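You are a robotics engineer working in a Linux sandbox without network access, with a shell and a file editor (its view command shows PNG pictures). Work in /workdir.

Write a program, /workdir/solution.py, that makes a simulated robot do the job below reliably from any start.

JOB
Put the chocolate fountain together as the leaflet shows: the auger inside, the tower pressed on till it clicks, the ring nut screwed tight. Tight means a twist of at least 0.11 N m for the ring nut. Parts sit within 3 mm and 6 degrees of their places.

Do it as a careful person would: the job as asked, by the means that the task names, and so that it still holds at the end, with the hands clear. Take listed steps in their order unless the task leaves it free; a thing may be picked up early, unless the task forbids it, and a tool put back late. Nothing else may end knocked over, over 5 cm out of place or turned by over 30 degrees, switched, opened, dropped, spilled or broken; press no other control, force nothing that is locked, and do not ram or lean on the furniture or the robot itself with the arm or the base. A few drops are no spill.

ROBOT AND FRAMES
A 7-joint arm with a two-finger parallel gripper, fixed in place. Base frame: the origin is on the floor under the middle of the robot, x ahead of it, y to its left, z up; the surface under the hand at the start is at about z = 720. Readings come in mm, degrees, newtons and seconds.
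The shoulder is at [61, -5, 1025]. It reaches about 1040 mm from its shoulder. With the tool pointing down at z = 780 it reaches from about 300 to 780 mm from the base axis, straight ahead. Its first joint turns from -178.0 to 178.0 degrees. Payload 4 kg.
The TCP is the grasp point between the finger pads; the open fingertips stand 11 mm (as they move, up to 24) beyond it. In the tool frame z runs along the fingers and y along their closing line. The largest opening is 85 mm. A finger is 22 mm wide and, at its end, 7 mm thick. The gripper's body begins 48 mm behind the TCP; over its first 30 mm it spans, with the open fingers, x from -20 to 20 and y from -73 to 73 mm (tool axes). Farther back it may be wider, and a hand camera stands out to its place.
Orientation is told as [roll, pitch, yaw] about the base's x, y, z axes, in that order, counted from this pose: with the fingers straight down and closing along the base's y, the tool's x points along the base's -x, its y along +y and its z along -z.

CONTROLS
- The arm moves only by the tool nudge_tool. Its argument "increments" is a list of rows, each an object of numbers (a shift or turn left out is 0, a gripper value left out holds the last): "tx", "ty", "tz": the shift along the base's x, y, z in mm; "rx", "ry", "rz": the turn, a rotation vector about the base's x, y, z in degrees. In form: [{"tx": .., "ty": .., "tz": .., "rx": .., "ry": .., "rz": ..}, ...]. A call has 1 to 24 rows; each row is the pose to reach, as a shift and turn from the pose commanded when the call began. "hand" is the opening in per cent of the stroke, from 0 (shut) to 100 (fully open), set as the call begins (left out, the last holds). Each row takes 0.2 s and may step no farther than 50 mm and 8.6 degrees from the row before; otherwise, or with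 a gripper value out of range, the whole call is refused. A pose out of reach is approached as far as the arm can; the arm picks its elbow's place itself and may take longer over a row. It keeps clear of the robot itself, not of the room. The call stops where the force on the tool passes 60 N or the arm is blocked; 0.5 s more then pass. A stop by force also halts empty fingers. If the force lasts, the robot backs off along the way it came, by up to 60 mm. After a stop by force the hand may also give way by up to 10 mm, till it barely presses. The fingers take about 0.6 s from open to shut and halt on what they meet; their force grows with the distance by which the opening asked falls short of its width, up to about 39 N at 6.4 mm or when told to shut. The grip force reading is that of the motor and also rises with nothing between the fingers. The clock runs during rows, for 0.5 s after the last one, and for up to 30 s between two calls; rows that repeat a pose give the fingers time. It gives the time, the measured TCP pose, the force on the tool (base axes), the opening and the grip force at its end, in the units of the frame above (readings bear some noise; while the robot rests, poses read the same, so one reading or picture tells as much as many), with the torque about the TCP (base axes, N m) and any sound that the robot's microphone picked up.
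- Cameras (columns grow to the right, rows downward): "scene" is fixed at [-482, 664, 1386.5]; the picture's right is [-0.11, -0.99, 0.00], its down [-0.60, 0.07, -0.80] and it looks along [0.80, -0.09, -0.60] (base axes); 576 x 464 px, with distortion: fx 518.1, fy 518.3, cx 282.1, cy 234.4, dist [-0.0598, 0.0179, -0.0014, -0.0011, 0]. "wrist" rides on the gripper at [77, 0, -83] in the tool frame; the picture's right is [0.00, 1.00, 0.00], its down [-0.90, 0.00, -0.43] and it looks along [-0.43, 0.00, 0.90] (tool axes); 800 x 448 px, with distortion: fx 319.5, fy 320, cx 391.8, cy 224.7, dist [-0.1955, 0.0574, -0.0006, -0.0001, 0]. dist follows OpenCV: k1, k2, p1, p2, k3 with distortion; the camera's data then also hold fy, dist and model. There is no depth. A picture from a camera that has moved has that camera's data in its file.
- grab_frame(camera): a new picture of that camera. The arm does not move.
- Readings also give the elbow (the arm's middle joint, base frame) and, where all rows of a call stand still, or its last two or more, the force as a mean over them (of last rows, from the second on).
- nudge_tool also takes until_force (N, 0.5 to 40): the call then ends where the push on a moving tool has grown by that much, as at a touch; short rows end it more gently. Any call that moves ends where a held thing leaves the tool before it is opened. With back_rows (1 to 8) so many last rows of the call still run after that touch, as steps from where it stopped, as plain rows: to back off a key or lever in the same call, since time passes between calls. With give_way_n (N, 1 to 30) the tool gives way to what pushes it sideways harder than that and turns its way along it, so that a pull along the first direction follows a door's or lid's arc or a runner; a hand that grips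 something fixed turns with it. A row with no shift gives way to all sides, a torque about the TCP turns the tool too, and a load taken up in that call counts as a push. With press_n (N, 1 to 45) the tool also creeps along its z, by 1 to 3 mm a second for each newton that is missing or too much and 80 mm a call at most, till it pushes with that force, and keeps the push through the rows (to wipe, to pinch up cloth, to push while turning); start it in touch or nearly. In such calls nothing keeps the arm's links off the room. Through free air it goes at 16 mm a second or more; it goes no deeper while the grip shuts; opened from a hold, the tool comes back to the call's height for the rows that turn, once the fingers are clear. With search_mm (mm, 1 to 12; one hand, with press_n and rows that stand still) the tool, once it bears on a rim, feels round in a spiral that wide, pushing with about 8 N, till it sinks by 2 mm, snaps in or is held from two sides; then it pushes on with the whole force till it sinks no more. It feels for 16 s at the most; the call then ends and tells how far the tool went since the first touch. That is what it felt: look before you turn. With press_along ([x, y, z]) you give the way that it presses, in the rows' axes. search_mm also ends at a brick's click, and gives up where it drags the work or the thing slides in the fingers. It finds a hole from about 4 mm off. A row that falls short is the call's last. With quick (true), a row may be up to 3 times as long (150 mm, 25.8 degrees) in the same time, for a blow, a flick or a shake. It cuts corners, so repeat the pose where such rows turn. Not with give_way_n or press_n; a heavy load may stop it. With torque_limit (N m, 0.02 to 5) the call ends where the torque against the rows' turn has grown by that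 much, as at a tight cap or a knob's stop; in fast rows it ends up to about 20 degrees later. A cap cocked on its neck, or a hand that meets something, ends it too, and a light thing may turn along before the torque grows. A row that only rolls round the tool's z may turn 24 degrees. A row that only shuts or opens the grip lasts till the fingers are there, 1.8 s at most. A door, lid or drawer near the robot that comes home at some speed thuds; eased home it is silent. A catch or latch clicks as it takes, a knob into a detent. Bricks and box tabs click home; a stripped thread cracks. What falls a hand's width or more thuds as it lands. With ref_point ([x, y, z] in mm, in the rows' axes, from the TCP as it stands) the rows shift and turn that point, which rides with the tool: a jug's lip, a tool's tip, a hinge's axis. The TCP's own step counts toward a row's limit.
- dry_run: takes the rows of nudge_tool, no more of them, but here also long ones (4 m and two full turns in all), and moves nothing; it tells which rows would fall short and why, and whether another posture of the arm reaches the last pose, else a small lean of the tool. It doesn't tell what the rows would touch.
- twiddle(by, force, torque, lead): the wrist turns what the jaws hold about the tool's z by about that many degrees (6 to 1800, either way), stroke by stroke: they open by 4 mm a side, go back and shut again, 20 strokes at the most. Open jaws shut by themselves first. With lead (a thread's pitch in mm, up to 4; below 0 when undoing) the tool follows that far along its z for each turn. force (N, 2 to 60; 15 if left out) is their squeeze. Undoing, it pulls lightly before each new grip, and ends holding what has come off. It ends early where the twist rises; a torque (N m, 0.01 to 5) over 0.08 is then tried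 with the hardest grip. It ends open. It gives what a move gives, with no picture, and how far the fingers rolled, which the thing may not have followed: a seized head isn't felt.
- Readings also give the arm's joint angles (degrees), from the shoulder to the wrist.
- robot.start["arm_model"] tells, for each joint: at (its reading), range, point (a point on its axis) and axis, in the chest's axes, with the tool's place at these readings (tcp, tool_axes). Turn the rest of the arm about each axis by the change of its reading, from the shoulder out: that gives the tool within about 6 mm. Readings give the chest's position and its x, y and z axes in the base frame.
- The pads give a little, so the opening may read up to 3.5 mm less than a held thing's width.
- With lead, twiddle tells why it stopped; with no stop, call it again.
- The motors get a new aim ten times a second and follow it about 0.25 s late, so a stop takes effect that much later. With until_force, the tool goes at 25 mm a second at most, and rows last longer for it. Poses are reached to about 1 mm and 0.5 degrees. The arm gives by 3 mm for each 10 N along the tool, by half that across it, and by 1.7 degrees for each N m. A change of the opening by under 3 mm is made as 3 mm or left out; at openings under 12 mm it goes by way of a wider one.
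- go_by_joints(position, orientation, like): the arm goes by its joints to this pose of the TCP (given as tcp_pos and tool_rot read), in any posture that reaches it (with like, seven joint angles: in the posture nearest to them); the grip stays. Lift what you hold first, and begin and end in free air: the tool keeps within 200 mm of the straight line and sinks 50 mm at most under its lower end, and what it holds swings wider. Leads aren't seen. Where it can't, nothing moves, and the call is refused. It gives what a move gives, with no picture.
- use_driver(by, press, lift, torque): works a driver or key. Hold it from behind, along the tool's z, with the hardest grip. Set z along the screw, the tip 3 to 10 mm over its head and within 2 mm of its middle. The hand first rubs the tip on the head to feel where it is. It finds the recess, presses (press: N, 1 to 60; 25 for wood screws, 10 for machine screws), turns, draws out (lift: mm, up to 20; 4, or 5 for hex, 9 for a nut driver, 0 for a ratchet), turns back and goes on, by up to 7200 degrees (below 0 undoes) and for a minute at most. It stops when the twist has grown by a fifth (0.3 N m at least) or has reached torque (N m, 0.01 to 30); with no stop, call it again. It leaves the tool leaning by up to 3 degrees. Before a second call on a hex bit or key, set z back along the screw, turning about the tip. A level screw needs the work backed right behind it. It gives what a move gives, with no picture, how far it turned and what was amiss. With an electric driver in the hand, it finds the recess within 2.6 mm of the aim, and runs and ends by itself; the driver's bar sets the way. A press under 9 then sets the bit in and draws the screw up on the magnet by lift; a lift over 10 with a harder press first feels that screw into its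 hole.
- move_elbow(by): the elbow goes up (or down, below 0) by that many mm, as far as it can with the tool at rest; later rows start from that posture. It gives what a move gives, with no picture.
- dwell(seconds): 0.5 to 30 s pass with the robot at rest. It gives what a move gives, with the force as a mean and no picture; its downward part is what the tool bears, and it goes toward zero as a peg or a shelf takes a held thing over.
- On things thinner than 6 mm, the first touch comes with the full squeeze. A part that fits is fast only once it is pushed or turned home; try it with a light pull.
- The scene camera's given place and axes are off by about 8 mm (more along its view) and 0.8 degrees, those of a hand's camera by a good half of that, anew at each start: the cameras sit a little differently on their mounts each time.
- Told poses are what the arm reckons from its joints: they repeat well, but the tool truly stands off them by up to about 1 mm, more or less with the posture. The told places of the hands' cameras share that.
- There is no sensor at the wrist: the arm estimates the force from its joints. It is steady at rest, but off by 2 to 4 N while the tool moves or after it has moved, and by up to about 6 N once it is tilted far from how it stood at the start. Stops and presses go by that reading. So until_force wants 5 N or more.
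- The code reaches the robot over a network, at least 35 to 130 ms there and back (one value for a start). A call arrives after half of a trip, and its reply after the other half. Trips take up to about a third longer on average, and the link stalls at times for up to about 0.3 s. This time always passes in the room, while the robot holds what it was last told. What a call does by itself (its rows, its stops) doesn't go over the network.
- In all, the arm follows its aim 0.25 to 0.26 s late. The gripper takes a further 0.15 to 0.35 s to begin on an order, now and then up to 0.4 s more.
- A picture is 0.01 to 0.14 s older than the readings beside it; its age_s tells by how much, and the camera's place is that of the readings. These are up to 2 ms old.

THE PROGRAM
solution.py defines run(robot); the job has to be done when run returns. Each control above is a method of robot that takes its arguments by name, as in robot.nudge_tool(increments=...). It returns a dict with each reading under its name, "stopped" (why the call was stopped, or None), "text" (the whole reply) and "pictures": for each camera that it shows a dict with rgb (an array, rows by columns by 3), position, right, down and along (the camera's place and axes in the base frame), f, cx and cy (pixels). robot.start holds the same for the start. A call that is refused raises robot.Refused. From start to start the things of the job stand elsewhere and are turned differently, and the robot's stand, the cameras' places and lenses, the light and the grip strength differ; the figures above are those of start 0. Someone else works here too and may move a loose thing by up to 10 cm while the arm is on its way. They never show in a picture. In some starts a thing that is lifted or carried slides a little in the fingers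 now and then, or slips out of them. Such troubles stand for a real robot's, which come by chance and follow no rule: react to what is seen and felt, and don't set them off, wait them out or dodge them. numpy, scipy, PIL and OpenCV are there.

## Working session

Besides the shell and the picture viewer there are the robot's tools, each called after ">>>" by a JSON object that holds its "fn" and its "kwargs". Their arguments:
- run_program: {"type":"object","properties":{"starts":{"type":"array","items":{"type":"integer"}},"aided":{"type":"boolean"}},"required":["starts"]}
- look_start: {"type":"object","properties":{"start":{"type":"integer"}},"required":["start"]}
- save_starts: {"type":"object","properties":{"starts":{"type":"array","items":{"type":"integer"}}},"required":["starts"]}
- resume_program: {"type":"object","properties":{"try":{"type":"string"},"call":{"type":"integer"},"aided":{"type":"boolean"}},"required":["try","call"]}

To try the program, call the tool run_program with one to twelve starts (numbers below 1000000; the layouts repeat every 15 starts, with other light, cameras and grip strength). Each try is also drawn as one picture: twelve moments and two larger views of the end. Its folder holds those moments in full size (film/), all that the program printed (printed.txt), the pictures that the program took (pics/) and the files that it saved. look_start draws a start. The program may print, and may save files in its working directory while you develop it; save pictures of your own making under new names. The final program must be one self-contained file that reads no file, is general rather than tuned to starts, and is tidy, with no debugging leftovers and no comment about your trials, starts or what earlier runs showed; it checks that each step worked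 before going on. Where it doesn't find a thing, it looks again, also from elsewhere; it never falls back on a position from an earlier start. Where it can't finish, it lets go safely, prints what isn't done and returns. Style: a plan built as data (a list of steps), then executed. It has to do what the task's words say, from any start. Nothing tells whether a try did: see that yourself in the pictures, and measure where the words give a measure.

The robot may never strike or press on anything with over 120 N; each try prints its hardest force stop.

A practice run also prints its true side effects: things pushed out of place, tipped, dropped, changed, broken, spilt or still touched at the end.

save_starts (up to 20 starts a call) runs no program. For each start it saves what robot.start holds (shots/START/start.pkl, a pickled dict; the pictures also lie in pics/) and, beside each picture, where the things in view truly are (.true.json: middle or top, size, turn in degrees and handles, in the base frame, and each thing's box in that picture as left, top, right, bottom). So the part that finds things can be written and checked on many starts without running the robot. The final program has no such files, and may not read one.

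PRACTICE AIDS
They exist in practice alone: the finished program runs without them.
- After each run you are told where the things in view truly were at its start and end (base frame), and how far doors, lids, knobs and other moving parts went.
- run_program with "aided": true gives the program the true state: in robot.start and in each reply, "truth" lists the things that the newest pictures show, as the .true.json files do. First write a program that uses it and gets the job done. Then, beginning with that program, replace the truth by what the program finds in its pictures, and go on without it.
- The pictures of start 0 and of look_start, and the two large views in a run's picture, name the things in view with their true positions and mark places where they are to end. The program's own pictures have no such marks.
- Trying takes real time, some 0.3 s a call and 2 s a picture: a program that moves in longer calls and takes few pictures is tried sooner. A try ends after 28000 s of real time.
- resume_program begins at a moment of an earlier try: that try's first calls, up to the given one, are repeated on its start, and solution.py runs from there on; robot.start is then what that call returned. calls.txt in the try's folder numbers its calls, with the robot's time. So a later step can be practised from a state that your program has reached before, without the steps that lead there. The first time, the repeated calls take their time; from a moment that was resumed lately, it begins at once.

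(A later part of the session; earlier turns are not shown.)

```bash
cd /workdir; cat dev/src/h_job.py
```

```text
# ---------------------------------------------------------------- the job

@dataclass(frozen=True)
class Place:
    """Where a part belongs. Heights are those of its foot over the foot of the base.

    The part is lined up anew at each gate on its way down, and goes no lower than the last. Play is how far it may
    sit off the fountain's axis, leeway how far from its seat it may seem to be when it is there. Slack is for
    fitting it to a picture.
    """
    seat: float
    gates: tuple
    play: float
    leeway: float = 2.4
    slack: tuple = (1.5, 1.5, 1.5, 3, 3, 0)

    @property
    def rise(self):
        return (self.gates[0] - self.seat) * UP


PLACES = {
    "bowl": Place(52, (92, 65, 50), 0.6),
    "auger": Place(60, (100, 82, 50), 0.7, leeway=7, slack=(1.5, 1.5, 0, 3, 3, 0)),
    "tower": Place(55, (200, 186, 120, 66, 53), 0.1),
    "large tier": Place(94, (215, 127, 93), 0.3),
    "medium tier": Place(120, (215, 153, 119), 0.3),
    "small tier": Place(146, (215, 175, 145), 0.3),
    "crown": Place(181, (218, 205, 180.5), 0.5),
    "ring nut": Place(190, (218, 205, 191), 0.3),
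}
NUT_TIGHT_HEIGHT, NUT_WIDTH, NUT_TORQUE, THREAD_PITCH = 184.0, 40.0, 0.2, 2.0
LIFT, CARRY_HEIGHT = 35.0 * UP, 45.0
SEARCH_ORDER = ("bowl", "large tier", "medium tier", "small tier", "crown", "ring nut", "auger", "tower")
FEELERS = [np.sqrt(index) * spin(137.5 * index)[:, 0] for index in range(11)]

# Where the wrist camera looks: the spot on the board, the distance, the turn aside and the lean.
OVERVIEW = ((10, 0, 0), 430, 0, 12)
LEAFLET_VIEW = ((300, 0, 90), 420, 0, 45)
FOUNTAIN_VIEW = ((45, 0, 120), 340, 0, 32)
SIDE_VIEWS = (((10, 230, 0), 350, 25, 12), ((50, -250, 0), 350, -25, 12))

# The stages of a search: the pictures that are added, and how they are searched.
SEARCHES = (
    ((OVERVIEW,) + SIDE_VIEWS, find_resting),
    ((((170, 250, 0), 380, -50, 20), ((170, -250, 0), 380, 50, 20), ((-90, 0, 0), 380, 0, 12)), find_resting),
    ((((45, 0, 90), 330, 70, 25), ((45, 0, 90), 330, -70, 25), FOUNTAIN_VIEW), find_leaning),
    (tuple(((50, aside, 0), 380, 0, 12) for aside in (430, 680, -430, -680)), partial(find_resting, span=840)),
)


class Job:
    """What is known of the table, and the actions that the plan is made of."""

    def __init__(self, robot):
        self.robot, self.arm = robot, Arm(robot)
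        self.world, self.mounted, self.fountain_lost = {}, [], False
        self.held, self.grip = None, None

    # ------------------------------------------------------------ moving

    def check(self, stopped):
        if self.held and (abs(self.arm.gap - self.grip.width) > 4 or "left the tool" in (stopped or "")):
            name, self.held = self.held, None
            raise Trouble(f"the {name} has left the fingers")
        if stopped:
            raise Trouble(f"the arm was stopped: {stopped}")

    def feel(self, goal, pace, force):
        """Moves toward the goal, and tells whether the hand or its load met something on the way."""
        stopped = self.arm.glide(goal, pace, until_force=force)
        self.check(stopped if "left the tool" in (stopped or "") else None)
        return bool(stopped)

    def route_to(self, goal):
        load = self.held and (self.held, self.grip.tool.inverse())
        return route(self.arm.joints, goal, self.arm.gap, self.world, load)

    def travel(self, *goals):
        """Goes to the first of the goals to which there is a clear way."""
        for goal in goals:
            postures = self.route_to(goal)
            if postures:
                for posture in postures:
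                    self.check(self.arm.swing(posture))
                return
        raise Trouble("there is no clear way for the hand")

    def go_to_view(self, spot, distance, aside, lean):
        board = self.world["board"]
        goals = viewpoints(board.outer(np.array(spot, float)), distance, bearing(board.R[:, 0]) + aside, lean)
        self.travel(*islice(goals, 12))

    def look_from(self, viewpoint):
        self.go_to_view(*viewpoint)
        return self.arm.look()

    def look_from_all(self, viewpoints):
        """Pictures from those of the viewpoints that the hand can get to."""
        views = []
        for viewpoint in viewpoints:
            with suppress(Trouble):
                views.append(self.look_from(viewpoint))
        return views

    def on_axis(self, height):
        return self.world["base"].shifted(height * UP)

    def height_of(self, pose):
        return pose.p[2] - self.world["base"].p[2]

    def held_pose(self):
        return self.arm.tool @ self.grip.tool.inverse()

    def with_load(self, world):
        return {**world, self.held: self.held_pose()} if self.held else world

    # ------------------------------------------------------------ looking

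    def survey(self):
        """Finds the board, the leaflet and the parts, and how the wrist camera sits on its mount."""
        board = self.rough_board()
        self.world = {"board": board, "leaflet": board @ Pose([220, 0, 0])}
        self.arm.set_gap(OPEN)
        views = [self.look_from(view) for view in (OVERVIEW, LEAFLET_VIEW) + SIDE_VIEWS]
        over_base = raised(Pose(board.outer(np.array([35, 0, 100])), hand_turn(bearing(board.p - SHOULDER), 0)), 110)
        for twist in (-115, 0, 115):
            self.travel(over_base @ Pose(R=spin(twist)))
            views.append(self.arm.look())
        world = find_fixtures(board, views)
        if not world:
            raise Trouble("the fountain's base is not to be seen")
        world["leaflet"] = find_leaflet(views, world)
        for name in SEARCH_ORDER:
            pose, share = find_resting(name, views, world)
            if share > FOUND:
                world[name] = pose
        slacks = {"base": FLAT, "board": FLAT, **{name: LOOSE for name in PLACES if name in world}}
        self.world = fit(world, slacks, views, reach=1.5, drift=0.3, remount=True)
        self.arm.mount = views[0].mount
        self.find_missing()

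    def rough_board(self):
        board = find_board(View(self.robot.grab_frame(camera="scene")["pictures"]["scene"]))
        for heading in (30, -20, 80, -70):
            if board:
                break
            self.travel(*islice(viewpoints(SHOULDER * [1, 1, 0] + spin(heading) @ [560, 0, BOARD_Z], 520, heading), 5))
            board = find_board(self.arm.look())
        if not board:
            raise Trouble("the kit's board is not to be seen")
        return board

    def find_missing(self):
        """Looks for the parts whose places aren't known, from more and more sides. A doubtful find gets a closer look."""
        views = []
        for more, finder in SEARCHES:
            missing = [name for name in SEARCH_ORDER if name not in self.world]
            views += self.look_from_all(more) if missing else []
            for name in missing if views else ():
                pose, share = finder(name, views, self.world)
                if 0.3 < share < FOUND + 0.05:
                    spot = self.world["board"].inner(pose.outer(SHAPES[name].middle))
                    closer = self.look_from_all([(spot, 290, aside, 15) for aside in (-45, 45)])
                    pose, share = refined(name, pose, closer or views, self.world)
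                    views += closer
                if share > FOUND:
                    self.world[name] = pose

    def take_stock(self):
        """Checks that the loose parts still lie where they did, and finds those that don't."""
        self.go_to_view(*OVERVIEW)
        view = self.look_at_fountain()
        for name in [name for name in PLACES if name in self.world and name not in self.mounted]:
            pose = fit(self.world, {name: (1.5, 1.5, 0.5, 0.5, 0.5, 1)}, [view])[name]
            share, in_view = support(name, pose, [view], self.world)
            if in_view > 0.3 and share < 0.33:
                del self.world[name]
        self.find_missing()

    def look_closely(self, name):
        """Corrects a part's pose from a picture taken just before the hand goes for it."""
        pose, share = located(name, self.world[name], self.arm.look(), self.world, (3, 3, 0, 2, 2, 3), 9)
        if share < FOUND:
            del self.world[name]
            raise Trouble(f"the {name} is no longer where it was")
        self.world[name] = pose

    def look_at_fountain(self):
        """Takes a picture and places the fountain anew by it, which also makes up for the arm's own error."""
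        view = self.arm.look()
        if self.follow_fountain(view, np.zeros(3), GLIMPSED) or self.fountain_in_view(view, self.world) < 0.25:
            return view
        if self.follow_fountain(view, self.likely_shift(view, square(4, 0.4), self.with_load(self.world)), GLIMPSED):
            return view
        self.fountain_lost = True
        raise Trouble("the fountain is not where it was")

    def find_fountain(self):
        """Seeks the fountain round its last place, first from where the hand is."""
        for viewpoint in (None, OVERVIEW) + SIDE_VIEWS:
            view = self.look_from(viewpoint) if viewpoint else self.arm.look()
            shift = self.likely_shift(view, square(130, 2), {})
            there = {name: pose.shifted(shift) for name, pose in self.world.items()}
            if self.fountain_in_view(view, there) > 0.4 and self.follow_fountain(view, shift, FOUND):
                break
        self.fountain_lost = False

    def fountain_in_view(self, view, world):
        return sum(support(name, world[name], [view], self.with_load(world))[1] for name in self.clear_parts())

    def clear_parts(self):
        """The fountain's parts without the pale auger."""
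        return [name for name in ["base"] + self.mounted if name != "auger"]

    def likely_shift(self, view, shifts, world):
        soft = view.softened(1.5)
        scores = sum(scan(name, self.world[name], shifts, [soft], world) * SHAPES[name].radius for name in self.clear_parts())
        return shifts[scores.argmax()]

    def follow_fountain(self, view, shift, least_share):
        """Moves the base and the mounted parts to where the picture shows them, if that is near this shift."""
        names = ["base"] + self.mounted
        world = self.with_load({**self.world, **{name: self.world[name].shifted(shift) for name in names}})
        slacks = {name: np.array([1, 1, 0.3, 1, 1, 0]) * PLACES[name].play for name in self.mounted}
        world = fit(world, {"base": FIXED, **slacks}, [view], reach=4, drift=1.5)
        shares, weights = np.array([support(name, world[name], [view], world) for name in names]).T
        found = shares @ weights > least_share * weights.sum()
        if found:
            self.world.update({name: self.world[name].shifted(shift - view.drift) for name in names})
        view.place(view.mount, np.zeros(3))
        return found

    def measure_grip(self, view):
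        """Finds how the held part sits in the fingers now; it may have slid, or swung about the closing line."""
        name, tool, slack = self.held, self.arm.tool, PLACES[self.held].slack
        pose, share = located(name, self.held_pose(), view, self.world, slack, 9, leans=3)
        if share < GLIMPSED:
            pivot, angles = tool.at(fingertip(self.arm.gap) - 8), steps_within(24, np.degrees(2 / SHAPES[name].reach))
            poses = [self.held_pose().turned(turn(angle * tool.R[:, 1]), pivot) for angle in angles]
            shifts = grid(steps_within(15, 1), (0,), steps_within(15, 1)) @ tool.R.T
            guess = best_of(name, poses, shifts, [view.softened(1.5)], self.world)
            pose, share = located(name, guess, view, self.world, slack, 4)
            if share < FOUND:
                return
        self.grip = replace(self.grip, tool=pose.inverse() @ tool)

    def find_on_fountain(self, name, view):
        """The part's pose at its seat or anywhere above it, or None. The pale auger is sought at its seat alone."""
        place, seated = PLACES[name], self.on_axis(PLACES[name].seat)
        if name == "auger":
            pose = fit({**self.world, name: seated}, {name: (0.5, 0.5, 0, 0.5, 0.5, 0)}, [view])[name]
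            return pose if support(name, pose, [view], self.world)[0] > 0.2 else None
        pose, share = located(name, seated, view, self.world, place.slack, 6, leans=3)
        if share < FOUND:
            shifts = grid((-2, 0, 2), (-2, 0, 2), np.arange(-8, place.gates[0] - place.seat))
            guess = best_of(name, leanings(name, seated), shifts, [view.softened(1.5)], self.world)
            caught, caught_share = located(name, guess, view, self.world, place.slack, 4)
            if caught_share > share + 0.08:
                pose, share = caught, caught_share
        return pose if share > 0.38 else None

    # ------------------------------------------------------------ taking and leaving

    def way_out(self, name, pose, world):
        """The straight move that frees the part from this pose: upward, or slanting away from the fountain."""
        if self.is_on_axis(pose, 20) and pose.tilt < 30:
            return max(PLACES[name].gates[0] - self.height_of(pose), 10) * UP
        skin, ways = pose.outer(SHAPES[name].skin), []
        outward = unit((pose.outer(SHAPES[name].middle) - world["base"].p) * [1, 1, 0])
        for slant in np.radians((0, 20, 40, 60, 80)):
            way, rooms = np.zeros(3), []
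            while len(rooms) < 50 and (len(rooms) < 7 or rooms[-1] < 9 or way[2] < 15):
                way = way + 5 * (np.cos(slant) * UP + np.sin(slant) * outward)
                rooms.append(distance_of(skin + way, world, [name]))
            ways.append((min(*rooms, 1.0) - 0.5 * slant - 0.01 * len(rooms), way))
        return max(ways, key=lambda way: way[0])[1]

    def fitting_grips(self, name, world):
        """The grips with which the part can be put on the fountain, each with the cost of doing so."""
        place = PLACES[name]
        seats = [holds(name, self.on_axis(place.seat), [grip], place.rise, world, 30) for grip in GRIPS[name]]
        return [replace(ways[0].grip, cost=ways[0].cost) for ways in seats if ways]

    def picks(self, name, grips, world, least_room=2.0):
        """The holds with these grips on the part where it is now, the best first."""
        return holds(name, world[name], grips, self.way_out(name, world[name], world), world, least_room=least_room)

    def first_in_reach(self, holds, approach):
        """The first of the holds to which there is a clear way; approach gives the pose from which one is entered."""
        for hold in holds[:10]:
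            if self.route_to(approach(hold.tool)):
                return hold
        raise Trouble("there is no clear way for the hand")

    def close_in(self, name, hold):
        """Brings the fingers to the part, after a last look at it."""
        seen_at = self.world[name]
        self.travel(backed_off(hold.tool))
        self.arm.set_gap(hold.grip.opening)
        self.look_closely(name)
        pose = self.world[name]
< truncated lines 305-392 >
...f.world[name]
        self.check(self.arm.glide(self.arm.tool.shifted(way), pace=5, until_force=10))
        self.arm.draw_back(backed_off(self.arm.tool.shifted(-4 * unit(way))), pace=8)

    def put_down(self, tool):
        name, planned = self.held, self.grip.tool
        self.travel(tool.shifted(LIFT))
        self.measure_grip(self.arm.look())
        sunk = min((tool @ grip.inverse()).outer(SHAPES[name].skin)[:, 2].min() for grip in (planned, self.grip.tool))
        self.feel(tool.shifted((BOARD_Z + 5 - sunk) * UP), 5, 8)
        self.feel(self.arm.tool.shifted(-9 * UP), 1.2, 5)
        self.release()
        pose, share = refined(name, self.world.pop(name), [self.arm.look()], self.world)
        if share > FOUND:
            self.world[name] = pose

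    def make_room(self):
        """Moves any part out of the way that the hand could hardly get at once the fountain has grown beside it."""
        for name in PLACES:
            grips = GRIPS[name] + SHIFTING_GRIPS.get(name, [])
            if name in self.world and name not in self.mounted and self.held is None:
                if not self.picks(name, grips, self.world_before(name), 5) and self.picks(name, grips, self.world, 5):
                    self.shift(name)
            elif name == self.held:
                self.shift(name)

    # ------------------------------------------------------------ building

    def fetch(self, name):
        """Takes the part with a grip that suits its place, unless it is there already. If need be, it is laid anew first."""
        for _ in range(3):
            self.take_stock()
            if name not in self.world:
                raise Trouble(f"the {name} is not to be seen")
            if self.is_seated(name, self.world[name]):
                return
            if not self.seat_is_free(name):
                self.make_room()
            picks = self.picks(name, self.fitting_grips(name, self.world), self.world)
            if picks:
                return self.take(name, self.first_in_reach(picks, backed_off))
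            self.shift(name)
        raise Trouble(f"the {name} lies badly")

    def mount(self, name):
        """Puts the part on the fountain, and checks that it sits there."""
        if self.held and not (self.held == name and self.seat_is_free(name) and self.seat_holds(name)):
            self.shift(self.held)
        if not self.held:
            self.fetch(name)
        if self.held:
            self.insert(name)
            if name == "tower":
                self.press_tower()
            self.release()
            pose = self.find_on_fountain(name, self.look_at_fountain())
            if not pose:
                del self.world[name]
                raise Trouble(f"the {name} is not on the fountain")
            self.world[name] = pose
        if not self.is_seated(name, self.world[name]):
            raise Trouble(f"the {name} does not sit right")
        self.world[name] = self.on_axis(PLACES[name].seat)
        self.mounted.append(name)

    def is_on_axis(self, pose, within):
        return np.hypot(*(pose.p - self.world["base"].p)[:2]) < within

    def is_seated(self, name, pose):
        seat, leeway = PLACES[name].seat, PLACES[name].leeway
        return self.is_on_axis(pose, leeway) and abs(self.height_of(pose) - seat) < leeway and pose.tilt < 1.7 * leeway

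    def seat_is_free(self, name):
        skin = self.on_axis(PLACES[name].seat).outer(SHAPES[name].skin)
        return distance_of(skin, self.world, [name, "base"] + self.mounted) > 3

    def seat_holds(self, name):
        """The ways in which the hand can set the part on its seat, as it sits in the fingers now."""
        place = PLACES[name]
        return holds(name, self.on_axis(place.seat), [self.grip], place.rise, self.world, least_room=0.2)

    def insert(self, name):
        """Lowers the held part to its seat. Where it catches, it is lifted and tried again a little aside."""
        place = PLACES[name]
        goals = [way.tool.shifted(place.rise) for way in self.seat_holds(name)[:6]]
        if not goals:
            raise Trouble(f"the {name} has turned in the fingers")
        if place.gates[0] > 150 and not self.is_on_axis(self.held_pose(), 30):
            self.carry_beside(goals[0])
        self.travel(*goals)
        for gate, end in zip(place.gates, place.gates[1:]):
            for feeler in np.multiply(FEELERS, max(place.play, 0.3)):
                self.line_up(gate, feeler)
                touched = self.lower(gate, end, feeler, steer=end != place.gates[-1])
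                height = self.height_of(self.held_pose())
                if not touched or height < place.seat + place.leeway:
                    break
                self.check(self.arm.glide(self.arm.tool.shifted((gate + 1 - height) * UP), pace=4))
            else:
                raise Trouble(f"the {name} does not go down")
        if height < place.seat - place.leeway:
            raise Trouble(f"the {name} has missed its seat")

    def carry_beside(self, goal):
        """Carries the held part low to a side of the fountain, on its way to the tool pose over it.

        Should it slip, it has not far to fall, and the fountain doesn't throw it toward the table's edge.
        """
        def exposure(postures):
            points = np.array([self.arm.tool.p] + [tool_at(posture).p for posture in postures] + [goal.p])
            return np.linalg.norm(np.diff(points, axis=0), axis=1) @ (points[1:, 2] + points[:-1, 2] - 2 * BOARD_Z)

        board, bulk = self.world["board"], SHAPES["bowl"].radius + SHAPES[self.held].radius
        low = goal.shifted((CARRY_HEIGHT - PLACES[self.held].gates[0]) * UP)
        side = np.copysign(1, board.inner(self.held_pose().p)[1] - board.inner(self.world["base"].p)[1])
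        routes = [self.route_to(low.shifted((bulk + room) * board.R @ spin(side * angle)[:, 0]))
                  for room, angle in product((25, 60, 95), (85, 110))]
        for posture in min(filter(None, routes), key=exposure, default=[]):
            self.check(self.arm.swing(posture))

    def tool_for(self, height, offset):
        """The tool pose, near the present one, that holds the part upright on the fountain's axis at this height."""
        part = self.held_pose()
        return Pose(self.on_axis(height).p + offset, swing(part.axis, UP) @ part.R) @ self.grip.tool

    def line_up(self, height, feeler):
        """Brings the held part over the fountain's axis by sight."""
        for _ in range(3):
            view = self.look_at_fountain()
            self.check(None)
            self.measure_grip(view)
            goal = self.tool_for(height, feeler)
            small = np.linalg.norm(goal.p - self.arm.tool.p) < 4 and angle_between(goal.axis, self.arm.tool.axis) < 2.5
            self.check(self.arm.settle(goal))
            if small:
                break

    def lower(self, start, end, offset, steer):
        """Goes down, and tells whether the part met something. Steered, it is kept on the axis in short legs."""
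        legs = int((start - end) / 18) + 1 if steer else 1
        for height in np.linspace(start, end, legs + 1)[1:]:
            if self.feel(self.tool_for(height, offset), 4 if steer else 2, 7):
                return True
        return False

    def press_tower(self):
        """Pushes down with what the hand holds or stands on, till the tower clicks."""
        for force in (12, 22, 26, 32):
            if not self.arm.tower_clicked:
                self.arm.call("nudge_tool", increments=[{}] * 6, press_n=force, press_along=[0, 0, -1])
        self.arm.ease_off()

    def tips_on_axis(self, axes, height, gap):
        """The tool pose with these axes that has the fingers' ends on the fountain's axis at this height."""
        return Pose(self.on_axis(height + 6).p - (fingertip(gap) - 6) * axes[:, 2], axes)

    def reach_top(self, height, gap):
        """Brings the fingers' ends to this height on the fountain's axis, as upright as they reach there."""
        out = bearing(self.world["base"].p - SHOULDER)
        for lean in (0, 1, 2, 3, 4, 6, 8):
            hovers = [self.tips_on_axis(hand_turn(out, lean + more), 235, gap) for more in (0, 2, 4, 7)]
            in_reach = joints_for(self.tips_on_axis(hand_turn(out, lean), height + 3, gap)) is not None
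            if in_reach and any(map(self.route_to, hovers)):
                self.arm.set_gap(gap)
                self.travel(*hovers)
                self.look_at_fountain()
                tool = self.tips_on_axis(hand_turn(out, lean), height, gap)
                self.check(self.arm.glide(tool, pace=4, until_force=10))
                self.check(self.arm.settle(tool, 0.5))
                return tool
        raise Trouble("the fountain's top is out of reach")

    def keep_tower_clicked(self):
        """Presses the tower home again if it was heard to come loose: on its top, or beside the nut on the crown."""
        if not self.arm.tower_clicked:
            name, gap = ("crown", 46) if "ring nut" in self.mounted else ("tower", 17)
            tool = self.reach_top(PLACES[name].seat + SHAPES[name].height + 6, gap)
            self.arm.glide(tool.shifted(-11 * UP), pace=1.5, until_force=5)
            self.press_tower()
            if name == "crown":
                self.arm.set_gap(gap + 8)
            self.arm.draw_back(backed_off(tool, 30))
        if not self.arm.tower_clicked:
            raise Trouble("the tower does not click")

    def centre_on_nut(self, tool):
        """Centres the open fingers on the ring nut and returns its height.

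        Two pictures from opposite sides cancel the camera's own error.
        """
        name, places = "ring nut", []
        for twist in (85, -85):
            turned = tool @ Pose(R=spin(twist))
            self.arm.roll_to(turned)
            pose, share = located(name, self.world[name], self.arm.look(), self.world, (2, 2, 1.5, 0, 0, 0), 5, leans=0)
            if share < GLIMPSED:
                raise Trouble("the ring nut is not between the fingers")
            places.append(pose.p)
        self.world[name] = nut = Pose(np.mean(places, axis=0))
        self.check(self.arm.settle(Pose(nut.at(15) - (fingertip(NUT_WIDTH) - 5) * turned.axis, turned.R), 0.3))
        return self.height_of(nut)

    def tighten_nut(self):
        """Screws the ring nut down till the twist has risen, and checks that it sits low enough for that.

        A push aside unclicks the tower, so the fingers are centred and shut gently. A loose tower still lets the
        nut run down, but turns with it at the end.
        """
        self.keep_tower_clicked()
        tool, stopped = self.reach_top(NUT_TIGHT_HEIGHT + 15, NUT_WIDTH + 10), ""
        for _ in range(10):
            left = self.centre_on_nut(tool) - NUT_TIGHT_HEIGHT
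            if "torque" in stopped or (left < 0.4 and not self.arm.tower_clicked):
                break
            for gap in (NUT_WIDTH + 3, NUT_WIDTH - 0.4):
                self.arm.set_gap(gap)
            angle = float(np.clip(left / THREAD_PITCH * 360 + 120, 60, 300))
            stopped = self.arm.call("twiddle", by=angle, force=2, torque=NUT_TORQUE, lead=THREAD_PITCH) or ""
            if self.arm.gap < NUT_WIDTH + 8:
                self.arm.set_gap(NUT_WIDTH + 12)
        self.arm.draw_back(backed_off(self.arm.tool, 30))
        if not self.arm.tower_clicked:
            raise Trouble("the tower has come loose")
        if "torque" not in stopped or left > 1:
            raise Trouble("the ring nut is not tight yet")

    def withdraw(self):
        """Takes the hand clear, and checks that everything is still in its place."""
        self.keep_tower_clicked()
        self.go_to_view(*FOUNTAIN_VIEW)
        view = self.look_at_fountain()
        for name in self.mounted:
            pose = fit(self.world, {name: (1, 1, 1, 1, 1, 1)}, [view])[name]
            share, in_view = support(name, pose, [view], self.world)
            if in_view > 0.3 and share < 0.15:
                raise Trouble(f"the {name} is not in its place")

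    # ------------------------------------------------------------ when something has gone wrong

    def back_out(self):
        """Gets the hand into free air, with the part if it holds one, and finds the fountain if that has been moved."""
        if self.held:
            self.feel(self.arm.tool.shifted(self.way_out(self.held, self.held_pose(), self.world)), 5, 15)
        else:
            self.arm.set_gap(self.arm.gap + 12)
            if clearance(self.arm.tool, self.arm.gap, self.world) < 40:
                self.arm.glide(backed_off(self.arm.tool, 45), pace=5, until_force=15)
        if self.fountain_lost:
            self.find_fountain()

    def give_up(self):
        """Puts down what the hand holds and takes the hand clear, as far as that can be done."""
        for pose in self.spare_places(self.held, [self.world]) if self.held else ():
            ways = self.held and holds(self.held, pose, [self.grip], LIFT, self.world)
            if ways:
                with suppress(Trouble):
                    self.put_down(ways[0].tool)
        with suppress(Trouble):
            if "board" in self.world and not self.held:
                self.go_to_view(*OVERVIEW)


@dataclass(frozen=True)
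class Step:
    aim: str
    action: object
    arguments: tuple = ()
    attempts: int = 3


PLAN = [
    Step("find the kit", Job.survey, attempts=2),
    Step("make room round the base", Job.make_room, attempts=4),
    Step("put the bowl on the base", Job.mount, ("bowl",), 7),
    Step("stand the auger on the shaft", Job.mount, ("auger",), 7),
    Step("press the tower on over the auger", Job.mount, ("tower",), 7),
    Step("make sure that the tower has clicked", Job.keep_tower_clicked),
    Step("slide the large tier down the tower", Job.mount, ("large tier",), 7),
    Step("slide the medium tier down the tower", Job.mount, ("medium tier",), 7),
    Step("slide the small tier down the tower", Job.mount, ("small tier",), 7),
    Step("put the crown on", Job.mount, ("crown",), 7),
    Step("make sure that the tower is still clicked", Job.keep_tower_clicked),
    Step("set the ring nut on its thread", Job.mount, ("ring nut",), 7),
    Step("screw the ring nut tight", Job.tighten_nut, attempts=14),
    Step("check the fountain with the hand clear", Job.withdraw, attempts=2),
]


def carry_out(job, step):
    for _ in range(step.attempts):
        try:
            step.action(job, *step.arguments)
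            return True
        except Trouble as trouble:
            print(f"{step.aim}: {trouble}")
            with suppress(Trouble):
                job.back_out()
    return False


def run(robot):
    job = Job(robot)
    for index, step in enumerate(PLAN):
        if not carry_out(job, step):
            job.give_up()
            print("Not done: " + "; ".join(later.aim for later in PLAN[index:]) + ".")
            return
    print("The fountain is put together.")
```

```bash
cd /workdir; sed -n 296,396p dev/src/h_job.py; cat dev/src/g_grips.py
```

```text
        raise Trouble("there is no clear way for the hand")

    def close_in(self, name, hold):
        """Brings the fingers to the part, after a last look at it."""
        seen_at = self.world[name]
        self.travel(backed_off(hold.tool))
        self.arm.set_gap(hold.grip.opening)
        self.look_closely(name)
        pose = self.world[name]
        tool = hold.tool.turned(swing(seen_at.axis, pose.axis), seen_at.p).shifted(pose.p - seen_at.p)
        if hold_cost(name, hold.grip, tool, np.zeros(3), self.world, least_room=0.8) is None:
            raise Trouble(f"the {name} has to be taken another way")
        self.check(self.arm.glide(backed_off(tool, 10), pace=5, until_force=12))
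        self.check(self.arm.glide(tool, pace=2, until_force=12))
        self.arm.settle(tool, 0.6)

    def take(self, name, hold):
        self.close_in(name, hold)
        self.arm.set_gap(0)
        pose = self.world.pop(name)
        if not max(hold.grip.width - 3, 1) < self.arm.gap < hold.grip.width + 4.5:
            raise Trouble(f"the fingers did not shut on the {name} as planned")
        self.held, self.grip = name, replace(hold.grip, tool=pose.inverse() @ self.arm.tool, width=self.arm.gap)
        self.check(self.arm.glide(self.arm.tool.shifted(self.way_out(name, pose, self.world)), pace=6))
        self.measure_grip(self.arm.look())

    def release(self):
        """Lets go of the part and draws the hand back along its fingers."""
        self.world[self.held], self.held = self.held_pose(), None
        self.arm.set_gap(self.grip.opening)
        self.arm.draw_back(backed_off(self.arm.tool), pace=8)

    def spare_places(self, name, worlds):
        """Poses on the board at which the part lies free in all these worlds, the roomiest and nearest first."""
        board, places = self.world["board"], []
        for spot, rest in product(board.outer(grid(steps_within(120, 20), steps_within(300, 20), [0])), rests(name)[0][::3]):
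            pose = rest.shifted(spot)
            skin = pose.outer(SHAPES[name].skin[::3])
            if (np.abs(board.inner(skin)[:, :2]) < np.add(BOARD_TOP[-1][:2], (0, 15))).all():
                room = min(distance_of(skin, world, [name, "board"]) for world in worlds)
                places.append((room - 0.15 * abs(np.hypot(*(spot - SHOULDER)[:2]) - 520), room, pose))
        return [pose for _, room, pose in sorted(places, key=lambda place: -place[0]) if room > 8]

    def world_before(self, name):
        """The world as it will be when the part's turn has come."""
        earlier = takewhile(lambda other: other != name, PLACES)
        return {**self.world, **{other: self.on_axis(PLACES[other].seat) for other in earlier}}

    def layings(self, name, grips):
        """The holds with these grips that lay the part where it can be taken for the fountain, the best first.

        A part that can't be laid level is let go on its edge, so that it falls the right way up.
        """
        later = self.world_before(name)
        fitting, places, plans = self.fitting_grips(name, later), self.spare_places(name, (self.world, later)), []
        for tilt in (0, 25, 40, 50, 60):
            for pose in places[:30] if tilt else places:
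                spot = np.r_[pose.outer(SHAPES[name].middle)[:2], BOARD_Z]
                tilted = [resting(name, spin(toward) @ spin(tilt, 1) @ pose.R).shifted(spot) for toward in range(0, 360, 30)]
                ways = [way for rest in (tilted if tilt else [pose]) for way in holds(name, rest, grips, LIFT, self.world)]
                again = ways and holds(name, pose, fitting, LIFT, later)
                if again:
                    plans.append(min((replace(way, cost=way.cost + again[0].cost) for way in ways), key=cost_of))
                if len(plans) > 5:
                    break
            if plans:
                return sorted(plans, key=cost_of)
        raise Trouble(f"there is no room for the {name}")

    def shift(self, name):
        """Moves the part to somewhere from where it can be put on the fountain when its turn has come."""
        if not self.held:
            picks = {id(grip.tool): ways for grip in GRIPS[name] + SHIFTING_GRIPS.get(name, [])
                     if (ways := self.picks(name, [grip], self.world))}
            if not picks:
                return self.drag(name)
            chosen = self.layings(name, [replace(ways[0].grip, cost=ways[0].cost) for ways in picks.values()])[0].grip
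            self.take(name, self.first_in_reach(picks[id(chosen.tool)], backed_off))
        self.put_down(self.first_in_reach(self.layings(name, [self.grip]), lambda tool: tool.shifted(LIFT)).tool)

    def drag(self, name):
        """Draws a part that the fingers can't get round into the open, with their shut tips in its hollow."""
        pose, plans = self.world[name], []
        skin = pose.outer(SHAPES[name].skin)
        least = min(distance_of(skin, self.world, [name]), 0) - 1
        for length, toward in product((50, 90, 130), range(0, 360, 20)):
            way = length * spin(toward)[:, 0]
            free = all(distance_of(skin + share * way, self.world, [name]) > least for share in np.linspace(0, 1, 14))
            if free and self.world["board"].inner(pose.p + way)[0] > -130:
                again = holds(name, pose.shifted(way), GRIPS[name] + SHIFTING_GRIPS.get(name, []), LIFT, self.world, 20, 8)
                ways = again and holds(name, pose, hooks(name), way, self.world, 20)
                plans += [(ways[0].cost + again[0].cost + length / 10, way, ways)] if ways else []
        if not plans or 30 < pose.tilt < 150:
            raise Trouble(f"the hand can't get at the {name}")
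        _, way, ways = min(plans, key=lambda plan: plan[0])
        self.close_in(name, self.first_in_reach(ways, backed_off))
        del self.world[name]
        self.check(self.arm.glide(self.arm.tool.shifted(way), pace=5, until_force=10))
        self.arm.draw_back(backed_off(self.arm.tool.shifted(-4 * unit(way))), pace=8)

    def put_down(self, tool):


# ---------------------------------------------------------------- ways to hold the parts

@dataclass(frozen=True)
class Grip:
    """A way to hold a part: the tool's pose in the part's frame, and the finger gaps when shut and when open."""
    tool: Pose
    width: float
    opening: float
    cost: float = 0.0


@dataclass(frozen=True)
class Hold:
    """A grip at one of its headings round a part, with the tool's pose in the room."""
    grip: Grip
    tool: Pose
    cost: float


cost_of = attrgetter("cost")


def grip_at(axes, in_part, in_tool, width, opening, cost):
    """The grip that brings a point of the part to a point that is given from the middle of the fingertips."""
    return Grip(Pose(in_part - axes @ (in_tool + fingertip(width) * UP), axes), width, opening, cost)


def ring_grips(width, lowest, leans, cost=0.0):
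    """Grips across a ring from above, with the pads' lowest corners at the given height. The first lean is best."""
    grips = []
    for lean, (play, tightness) in product(leans, ((16, 0), (8, 6))):
        sine = np.sin(np.radians(lean))
        aside = -5 * sine - lean / 10
        height = lowest + 11 * abs(sine) + aside * sine
        grips.append(grip_at(hand_turn(0, lean), height * UP, aside * EX, width, width + play,
                             cost + tightness + 0.3 * abs(lean - leans[0])))
    return grips


def side_grips(width, height, past, leans, cost=0.0):
    """Grips across a rod at the given height, with the fingertips so far past its axis. The first lean is best."""
    return [grip_at(hand_turn(0, lean), height * UP, -past * UP, width, width + play,
                    cost + tightness + 0.3 * abs(wrapped(lean - leans[0])))
            for lean, (play, tightness) in product(leans, ((22, 0), (12, 6)))]


def pinches(point, slope, width, plays, cost=0.0):
    """Pinches of a wall, with the fingertips at this point (radius, height) and the camera to either side.

    The hand leans outward by slope, from over the part.
    """
    return [grip_at(spin(slope, 1) @ hand_turn(side, 0), np.array([point[0], 0, point[1]]), np.zeros(3), width,
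                    width + play, cost + tightness)
            for side, (play, tightness) in product((90, -90), zip(plays, (0, 6)))]


def rim_pinches(radius):
    """Pinches of a tier's rim, along its slope."""
    inward = unit(np.array([-radius / 4, 9]))
    return pinches(np.array([radius - 0.5, 1]) + 12 * inward, 270 - bearing(inward), 3.5, (20, 12), 15)


def from_below(name, grips):
    """The same grips from the part's other end."""
    return [replace(grip, tool=Pose(2 * SHAPES[name].middle, spin(180, 0)) @ grip.tool) for grip in grips]


def hooks(name):
    """The shut fingertips in the part's hollow, from either end and leaning every way."""
    depth = max(SHAPES[name].height - 5, 10)
    grips = [grip_at(spin(aside, 0) @ hand_turn(0, lean), depth * UP, -3 * UP, 0, 0, 0.3 * np.hypot(aside, lean))
             for aside, lean in square(30, 15)[:, :2] if np.hypot(aside, lean) < 35]
    return grips + from_below(name, grips)


GRIPS = {
    "bowl": pinches((77.5, 18), 25, 6.0, (24, 16)),
    "auger": ring_grips(21, 100, (0, 12, -12, 24)) + side_grips(21, 100, 7, (65, 50, 78), 20),
    "tower": side_grips(42.3, 66, 13, (68, 58, 76)) + side_grips(38.4, 91, 13, (70, 60, 80), 10),
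    "large tier": ring_grips(50.6, 17.5, (50, 56)),
    "medium tier": ring_grips(46.8, 18, (15, 28, 40, 3)),
    "small tier": ring_grips(42, 18, (15, 28, 40, 3)),
    "crown": ring_grips(56.8, 1.5, (10, 22, 0, 35)) + ring_grips(56.8, 3.5, (10, 22, 0), 8),
    "ring nut": ring_grips(40, 8, (8, 0, 20, 32)) + side_grips(40, 13, 6, (70, 55), 40),
}
SHIFTING_GRIPS = {
    "tower": side_grips(42.3, 66, 13, (90, -90, 110, -110, -70)) + side_grips(46.4, 35, 13, (90, -90, 110, -110), 10),
    "auger": side_grips(21, 61, 7, (90, -90, 110, -110, -70)),
    "large tier": ring_grips(50.6, 18, (15, 32, 0, -15, -32)) + rim_pinches(66),
    "medium tier": ring_grips(46.8, 18, (52, -15, -32)) + rim_pinches(53),
    "small tier": ring_grips(42, 18, (52, -15, -32)) + rim_pinches(41),
    "crown": (ring_grips(56.8, 1.5, (48, -15, -30)) + side_grips(56.8, 6, 6, (90, -90, 65, -65, 115, -115), 10)
              + from_below("crown", ring_grips(56.8, 1.2, (58, 50, 42), 15))),
    "ring nut": ring_grips(40, 10, (-12, -25, 45)) + side_grips(40, 11, 6, (90, -90, 110, -110), 10),
}
BACK_OFF = 55.0


def backed_off(tool, by=BACK_OFF):
    return tool.shifted(-by * tool.axis)


def strain(joints):
    """How near the arm is to its limits, or to postures in which it can't move the tool finely."""
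    _, _, _, elbow, roll, bend, twist = np.abs(joints)
    return (0.5 * max(25 - elbow, 0) + 0.4 * max(25 - bend, 0) + 0.3 * max(bend - 100, 0) + 0.3 * max(elbow - 130, 0)
            + 0.05 * roll + 0.3 * max(roll - 90, 0) + 0.01 * twist + 0.2 * max(twist - 150, 0))


def hold_cost(name, grip, tool, lift, world, least_room=2.0):
    """What speaks against taking or leaving a part so, and moving it straight by lift; None if it can't be."""
    path = [(tool, grip.width), (tool, grip.opening), (backed_off(tool, 25), grip.opening),
            (backed_off(tool), grip.opening)] + [(tool.shifted(share * lift), grip.width) for share in (0.3, 0.6, 1)]
    postures = [joints_for(pose) for pose, _ in (path[0], path[3], path[-1])]
    if any(joints is None for joints in postures) or np.ptp(postures, axis=0).max() > 70:
        return None
    tips = tool.outer(hand_points(round(grip.width)))
    if tips[:, 2].min() < TABLE_Z + 0.7 or distance_of(tips, {"board": world["board"]}) < 0.7:
        return None
    room = 12.0
    for pose, gap in path:
        room = min(room, distance_of(pose.outer(hand_points(round(gap))), world, [name, "board"], cap=room))
        if room < least_room:
            return None
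    return grip.cost + 0.4 * (12 - room) ** 2 + max(map(strain, postures)) + 25 * abs(tool.R[2, 1])


def holds(name, pose, grips, lift, world, step=10, least_room=2.0):
    """The ways in which the hand can be on the part at this pose, the best first."""
    found = []
    for grip, heading in product(grips, range(0, 360, step)):
        tool = pose @ Pose(R=spin(heading)) @ grip.tool
        cost = hold_cost(name, grip, tool, lift, world, least_room) if tool.axis[2] < -0.1 else None
        if cost is not None:
            found.append(Hold(grip, tool, cost))
    return sorted(found, key=cost_of)
```

```bash
cd /workdir; cat dev/src/d_hand.py dev/src/e_arm.py
```

```text
# ---------------------------------------------------------------- the robot's shape and joints

SHOULDER = np.array([60.0, 0.0, 1024.9])
UPPER_ARM, FOREARM, HAND_LENGTH, ELBOW_OFFSET = 420.8, 314.3, 309.5, 12.3
JOINT_LOW = np.array([-170, -120, -170, 6, -170, -113, -171])
JOINT_HIGH = np.array([170, 120, 170, 141, 170, 113, 171])
TOOL_DOWN = np.diag([-1.0, 1.0, -1.0])
LENS = Pose([77, 0, -83], spin(-25.5, 1))
OPEN = 85.0


def fingertip(gap):
    """How far the fingertips stand beyond the TCP."""
    return 11 + 0.93 * (np.sqrt(57.15 ** 2 - (gap / 2 - 4.9) ** 2) - 43.04)


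@lru_cache(None)
def fingers(gap, margin=0.0):
    """The two pads and then their links, in the tool frame."""
    tip, inner = fingertip(gap), gap / 2

    def slice_of(side, half_width, y0, y1, z):
        return face(-half_width - margin, half_width + margin, side * (y0 - margin / 2), side * (y1 + margin), z)

    pieces = [((11, inner, inner + 7, tip + margin), (11, inner, inner + 7, tip - 38), 3.5),
              ((8, inner + 7, inner + 12, tip - 9), (9, inner + 7, inner + 16, tip - 38), 5),
              ((12, inner + 1, inner + 17, tip - 38), (14, inner + 1, inner + 32, tip - 50), 7),
              ((19.5, inner + 1, inner + 13, tip - 42), (19.5, 6, 25, -78), 7),
              ((14, inner + 12, inner + 32, tip - 50), (14, 30, 56 + 0.2 * gap, -92), 10)]
    return [Block(slice_of(side, *near), slice_of(side, *far), spacing=spacing)
            for near, far, spacing in pieces for side in (-1, 1)]


PALM = Block(face(-21, 21, -36, 36, -47), face(-34, 34, -43, 43, -92))
HAND_BODY = [Block(face(-20, 20, -36, 36, -62), face(-34, 34, -43, 43, -92), spacing=9),
             Block(face(-38, 38, -40, 40, -92), face(-44, 44, -44, 44, -140), spacing=14),
             Block(LENS.outer(np.array(face(-22, 22, -22, 22, 2))), LENS.outer(np.array(face(-22, 22, -22, 22, -32))),
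                   spacing=7),
             Block(face(-64, 100, -15, 15, -100), face(-64, 100, -15, 15, -135), spacing=14),
             Block(face(-46, 90, -48, 48, -135), face(-46, 90, -48, 48, -178), spacing=20),
             Block(face(-46, 46, -46, 46, -178), face(-48, 48, -55, 55, -355), spacing=28)]


@lru_cache(None)
def hand_points(gap):
    return np.vstack([block.skin for block in fingers(gap) + HAND_BODY])


def joints_for(tool, roll_near=None):
    """The joint angles that reach a tool pose with the elbow up, or None.

    The wrist can bend either way. Which it does follows from the forearm's roll, which may be wished near an angle.
    """
    wrist = tool.at(-HAND_LENGTH) - SHOULDER
    cosine = (wrist @ wrist - UPPER_ARM ** 2 - FOREARM ** 2) / (2 * UPPER_ARM * FOREARM)
    if abs(cosine) > 1:
        return None
    elbow, heading = np.degrees(np.arccos(cosine)), bearing(wrist)
    lift = bearing([wrist[2], np.hypot(*wrist[:2])]) - bearing([UPPER_ARM + FOREARM * cosine,
                                                                FOREARM * np.sqrt(1 - cosine ** 2)])
    rest = (spin(heading) @ spin(lift + elbow, 1)).T @ tool.R @ spin(180)
    roll = -bearing(rest[:, 2])
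    if abs(roll) > 125 if roll_near is None else abs(wrapped(roll - roll_near)) > 90:
        roll = wrapped(roll + 180)
    rest = spin(roll) @ rest
    bend = bearing([rest[2, 2], rest[0, 2]])
    joints = np.array([heading, lift, 0, elbow, roll, bend, -bearing((spin(-bend, 1) @ rest)[:, 0])])
    return joints if ((JOINT_LOW <= joints) & (joints <= JOINT_HIGH)).all() else None


def tool_at(joints):
    upper = spin(joints[0]) @ spin(joints[1], 1)
    fore = upper @ spin(-joints[2]) @ spin(joints[3], 1)
    hand = fore @ spin(-joints[4]) @ spin(joints[5], 1) @ spin(180 - joints[6])
    return Pose(SHOULDER + upper @ [0, -ELBOW_OFFSET, UPPER_ARM] + fore @ [0, ELBOW_OFFSET, FOREARM]
                + HAND_LENGTH * hand[:, 2], hand)


def postures_between(start, end, step):
    """Even steps from one posture to another, the last one included, in which no joint turns by more than step."""
    return np.linspace(start, end, int(np.abs(end - start).max() / step) + 2)[1:]


def hand_turn(heading, lean):
    """The tool's axes with its camera toward heading and its fingers leaning that way from straight down."""
    return spin(heading) @ spin(-lean, 1) @ spin(180, 0)


def distance_of(points, world, without=(), cap=40.0):
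    """The least distance between the points and the world's bodies."""
    least = cap
    for shape, pose in bodies_of(world, without):
        offsets = points - pose.outer(shape.middle)
        near = np.einsum("pd,pd->p", offsets, offsets) < (shape.reach + max(least, 0)) ** 2
        if near.any():
            least = min(least, float(shape.distance(pose.inner(points[near])).min()))
    return least


def clearance(tool, gap, world, load=None, without=()):
    """The room left round the hand and its load, which is a part's name and its pose in the tool frame."""
    points = hand_points(round(gap))
    if load:
        points = np.vstack([points, load[1].outer(SHAPES[load[0]].skin)])
    points = tool.outer(points)
    column = np.hypot(*(points[points[:, 2] < SHOULDER[2]] - SHOULDER)[:, :2].T).min(initial=999) - 110
    return min(distance_of(points, world, without), points[:, 2].min() - TABLE_Z, column)


def raised(tool, rise):
    """The tool that much higher, and drawn in as far as the arm's reach asks; or None."""
    inward = unit((SHOULDER - tool.p) * [1, 1, 0])
    for pull in range(0, int(1.5 * rise) + 1, 10):
        lifted = tool.shifted(rise * UP + pull * inward)
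        if joints_for(lifted) is not None:
            return lifted
    return None


def route(joints, goal, gap, world, load=None):
    """Joint postures that lead to the goal clear of everything, by way of raised ones where needed; or None.

    A load is kept low, most of all at the goal. As a last resort the arm rears up from the shoulder halfway.
    """
    def room(posture):
        return clearance(tool_at(posture), gap, world, load)

    def free(postures, margin):
        for a, b in zip(postures, postures[1:]):
            count = int(np.abs(b - a).max() / 3 + np.linalg.norm(tool_at(a).p - tool_at(b).p) / 15) + 2
            if any(room(a + (b - a) * share) <= margin for share in np.linspace(0, 1, count)):
                return False
        return True

    def ways_up(posture):
        tool, margin, ways = tool_at(posture), min(room(posture) - 3, 10), {0: [posture]}
        for rise, back in product((15, 40, 80, 130, 190, 260), (0, 50, 100)):
            stops = [tool.shifted(-back * tool.axis)] if back else []
            stops.append(raised((stops or [tool])[0], rise))
            way = [posture] + [stop and joints_for(stop, posture[4]) for stop in stops]
            if rise not in ways and all(stop is not None for stop in way) and free(way, margin):
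                ways[rise] = way
        return ways.items()

    ends = [joints_for(goal)]
    if ends[0] is None:
        return None
    if free([joints] + ends, 25):
        return ends
    other = joints_for(goal, ends[0][4] + 180)
    if other is not None and ends[0][5] * joints[5] < 0 and abs(other[4]) < 125 and abs(other[6]) < 155:
        ends.append(other)
    pairs = product(ways_up(joints), [way for end in ends for way in ways_up(end)])
    pairs = sorted(pairs, key=lambda pair: pair[0][0] + pair[1][0] * (3 if load else 1))
    for margin, ((_, up), (_, down)) in product((12, 8) if load else (25, 15, 8), pairs):
        if free([up[-1], down[-1]], margin):
            return up[1:] + down[::-1]
    for rear, ((_, up), (_, down)) in product((15, 30), pairs):
        halfway = (up[-1] + down[-1]) / 2 - rear * np.eye(7)[1]
        if free([up[-1], halfway, down[-1]], 12):
            return up[1:] + [halfway] + down[::-1]
    return None


def viewpoints(target, distance, heading, lean=12):
    """Tool poses in reach that have the target in the free part of the wrist picture, the wished-for one first."""
    sight = LENS.p + distance * spin(-12.5, 1)[:, 2]
    choices = product((0, 20, -20, 45, -45, 80, -80, 120, -120), (0, 8, -8, 16, 25), (0, 10, 20, 30))
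    for aside, forward, outward in sorted(choices, key=lambda c: abs(c[0]) / 3 + abs(c[1]) + c[2]):
        axes = turn(outward * unit(np.cross(target - SHOULDER, UP))) @ hand_turn(heading + aside, lean + forward)
        tool = Pose(target - axes @ sight, axes)
        if joints_for(tool) is not None:
            yield tool


# ---------------------------------------------------------------- the robot's controls

class Arm:
    """The robot's controls, with their latest readings."""

    def __init__(self, robot):
        self.robot, self.mount, self.tower_clicked = robot, Pose(), False
        self._read(robot.start)

    def _read(self, reply):
        axes = Rotation.from_euler("xyz", reply["tool_rot"], degrees=True).as_matrix() @ TOOL_DOWN
        self.tool, self.joints = Pose(reply["tcp_pos"], axes), np.array(reply["joint angles"], float)
        self.gap, self.force = float(reply["finger_gap"]), np.array(reply["ft_force"], float)
        for sound in re.findall("snap|pop", str(reply.get("heard"))):
            self.tower_clicked = sound == "snap"

    def call(self, control, **arguments):
        """Runs a control and returns why it stopped, if it did."""
        try:
            reply = getattr(self.robot, control)(**arguments)
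        except self.robot.Refused as refusal:
            raise Trouble(f"{control} was refused: {refusal}")
        self._read(reply)
        return reply["stopped"]

    def look(self):
        """A wrist picture, taken at rest."""
        self.call("dwell", seconds=0.5)
        covers = [(block, self.tool) for block in fingers(round(self.gap), 2.0) + [PALM]]
        return View(self.robot.grab_frame(camera="wrist")["pictures"]["wrist"], self.mount, covers)

    def set_gap(self, gap):
        return self.call("nudge_tool", increments=[{}] * 4, hand=float(np.clip(gap / OPEN, 0, 1) * 100))

    def glide(self, goal, pace=15.0, turn_pace=4.0, **options):
        """A straight move of so many mm and degrees a row."""
        change = np.r_[goal.p - self.tool.p, turn_of(goal.R @ self.tool.R.T)]
        count = min(int(max(np.linalg.norm(change[:3]) / pace, np.linalg.norm(change[3:]) / turn_pace)) + 1, 24)
        rows = [dict(zip(("tx", "ty", "tz", "rx", "ry", "rz"), map(float, change * (row + 1) / count)))
                for row in range(count)]
        return self.call("nudge_tool", increments=rows, **options)

    def settle(self, goal, tolerance=0.35):
        """Nudges the tool until it stands at the goal; friction in the joints leaves it a little off after a move."""
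        for _ in range(5):
            miss = goal.p - self.tool.p
            if np.linalg.norm(miss * [1, 1, 0.4]) < tolerance and np.linalg.norm(turn_of(goal.R @ self.tool.R.T)) < 0.4:
                break
            stopped = self.glide(goal, pace=6)
            if stopped:
                return stopped
        return None

    def ease_off(self):
        """Takes back the push that the tool still exerts downward."""
        for _ in range(4):
            if self.force[2] > 6:
                self.glide(self.tool.shifted(0.3 * self.force[2] * UP), pace=2)

    def draw_back(self, goal, pace=4.0):
        """Takes the empty hand to the goal. It goes on after the stops that come where the fingers leave something."""
        for _ in range(5):
            if "left the tool" not in (self.glide(goal, pace, turn_pace=8) or ""):
                break

    def roll_to(self, goal):
        """Turns the empty hand about its own axis, by way of the middle of the last joint's range."""
        self.draw_back(Pose(goal.p, self.tool.R @ spin(self.joints[6])))
        self.draw_back(goal)

    def swing(self, posture):
        """A move by the joints, in legs that are short enough to keep to the straight way between the postures.

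        Where such a move is refused, the tool is led along the same way.
        """
        stopped = None
        for joints in postures_between(self.joints, posture, 110):
            tool = tool_at(joints)
            angles = Rotation.from_matrix(tool.R @ TOOL_DOWN).as_euler("xyz", degrees=True)
            try:
                stopped = stopped or self.call("go_by_joints", position=tool.p.tolist(), orientation=angles.tolist(),
                                               like=joints.tolist())
            except Trouble:
                for between in postures_between(self.joints, joints, 10):
                    stopped = stopped or self.glide(tool_at(between))
        return stopped
```

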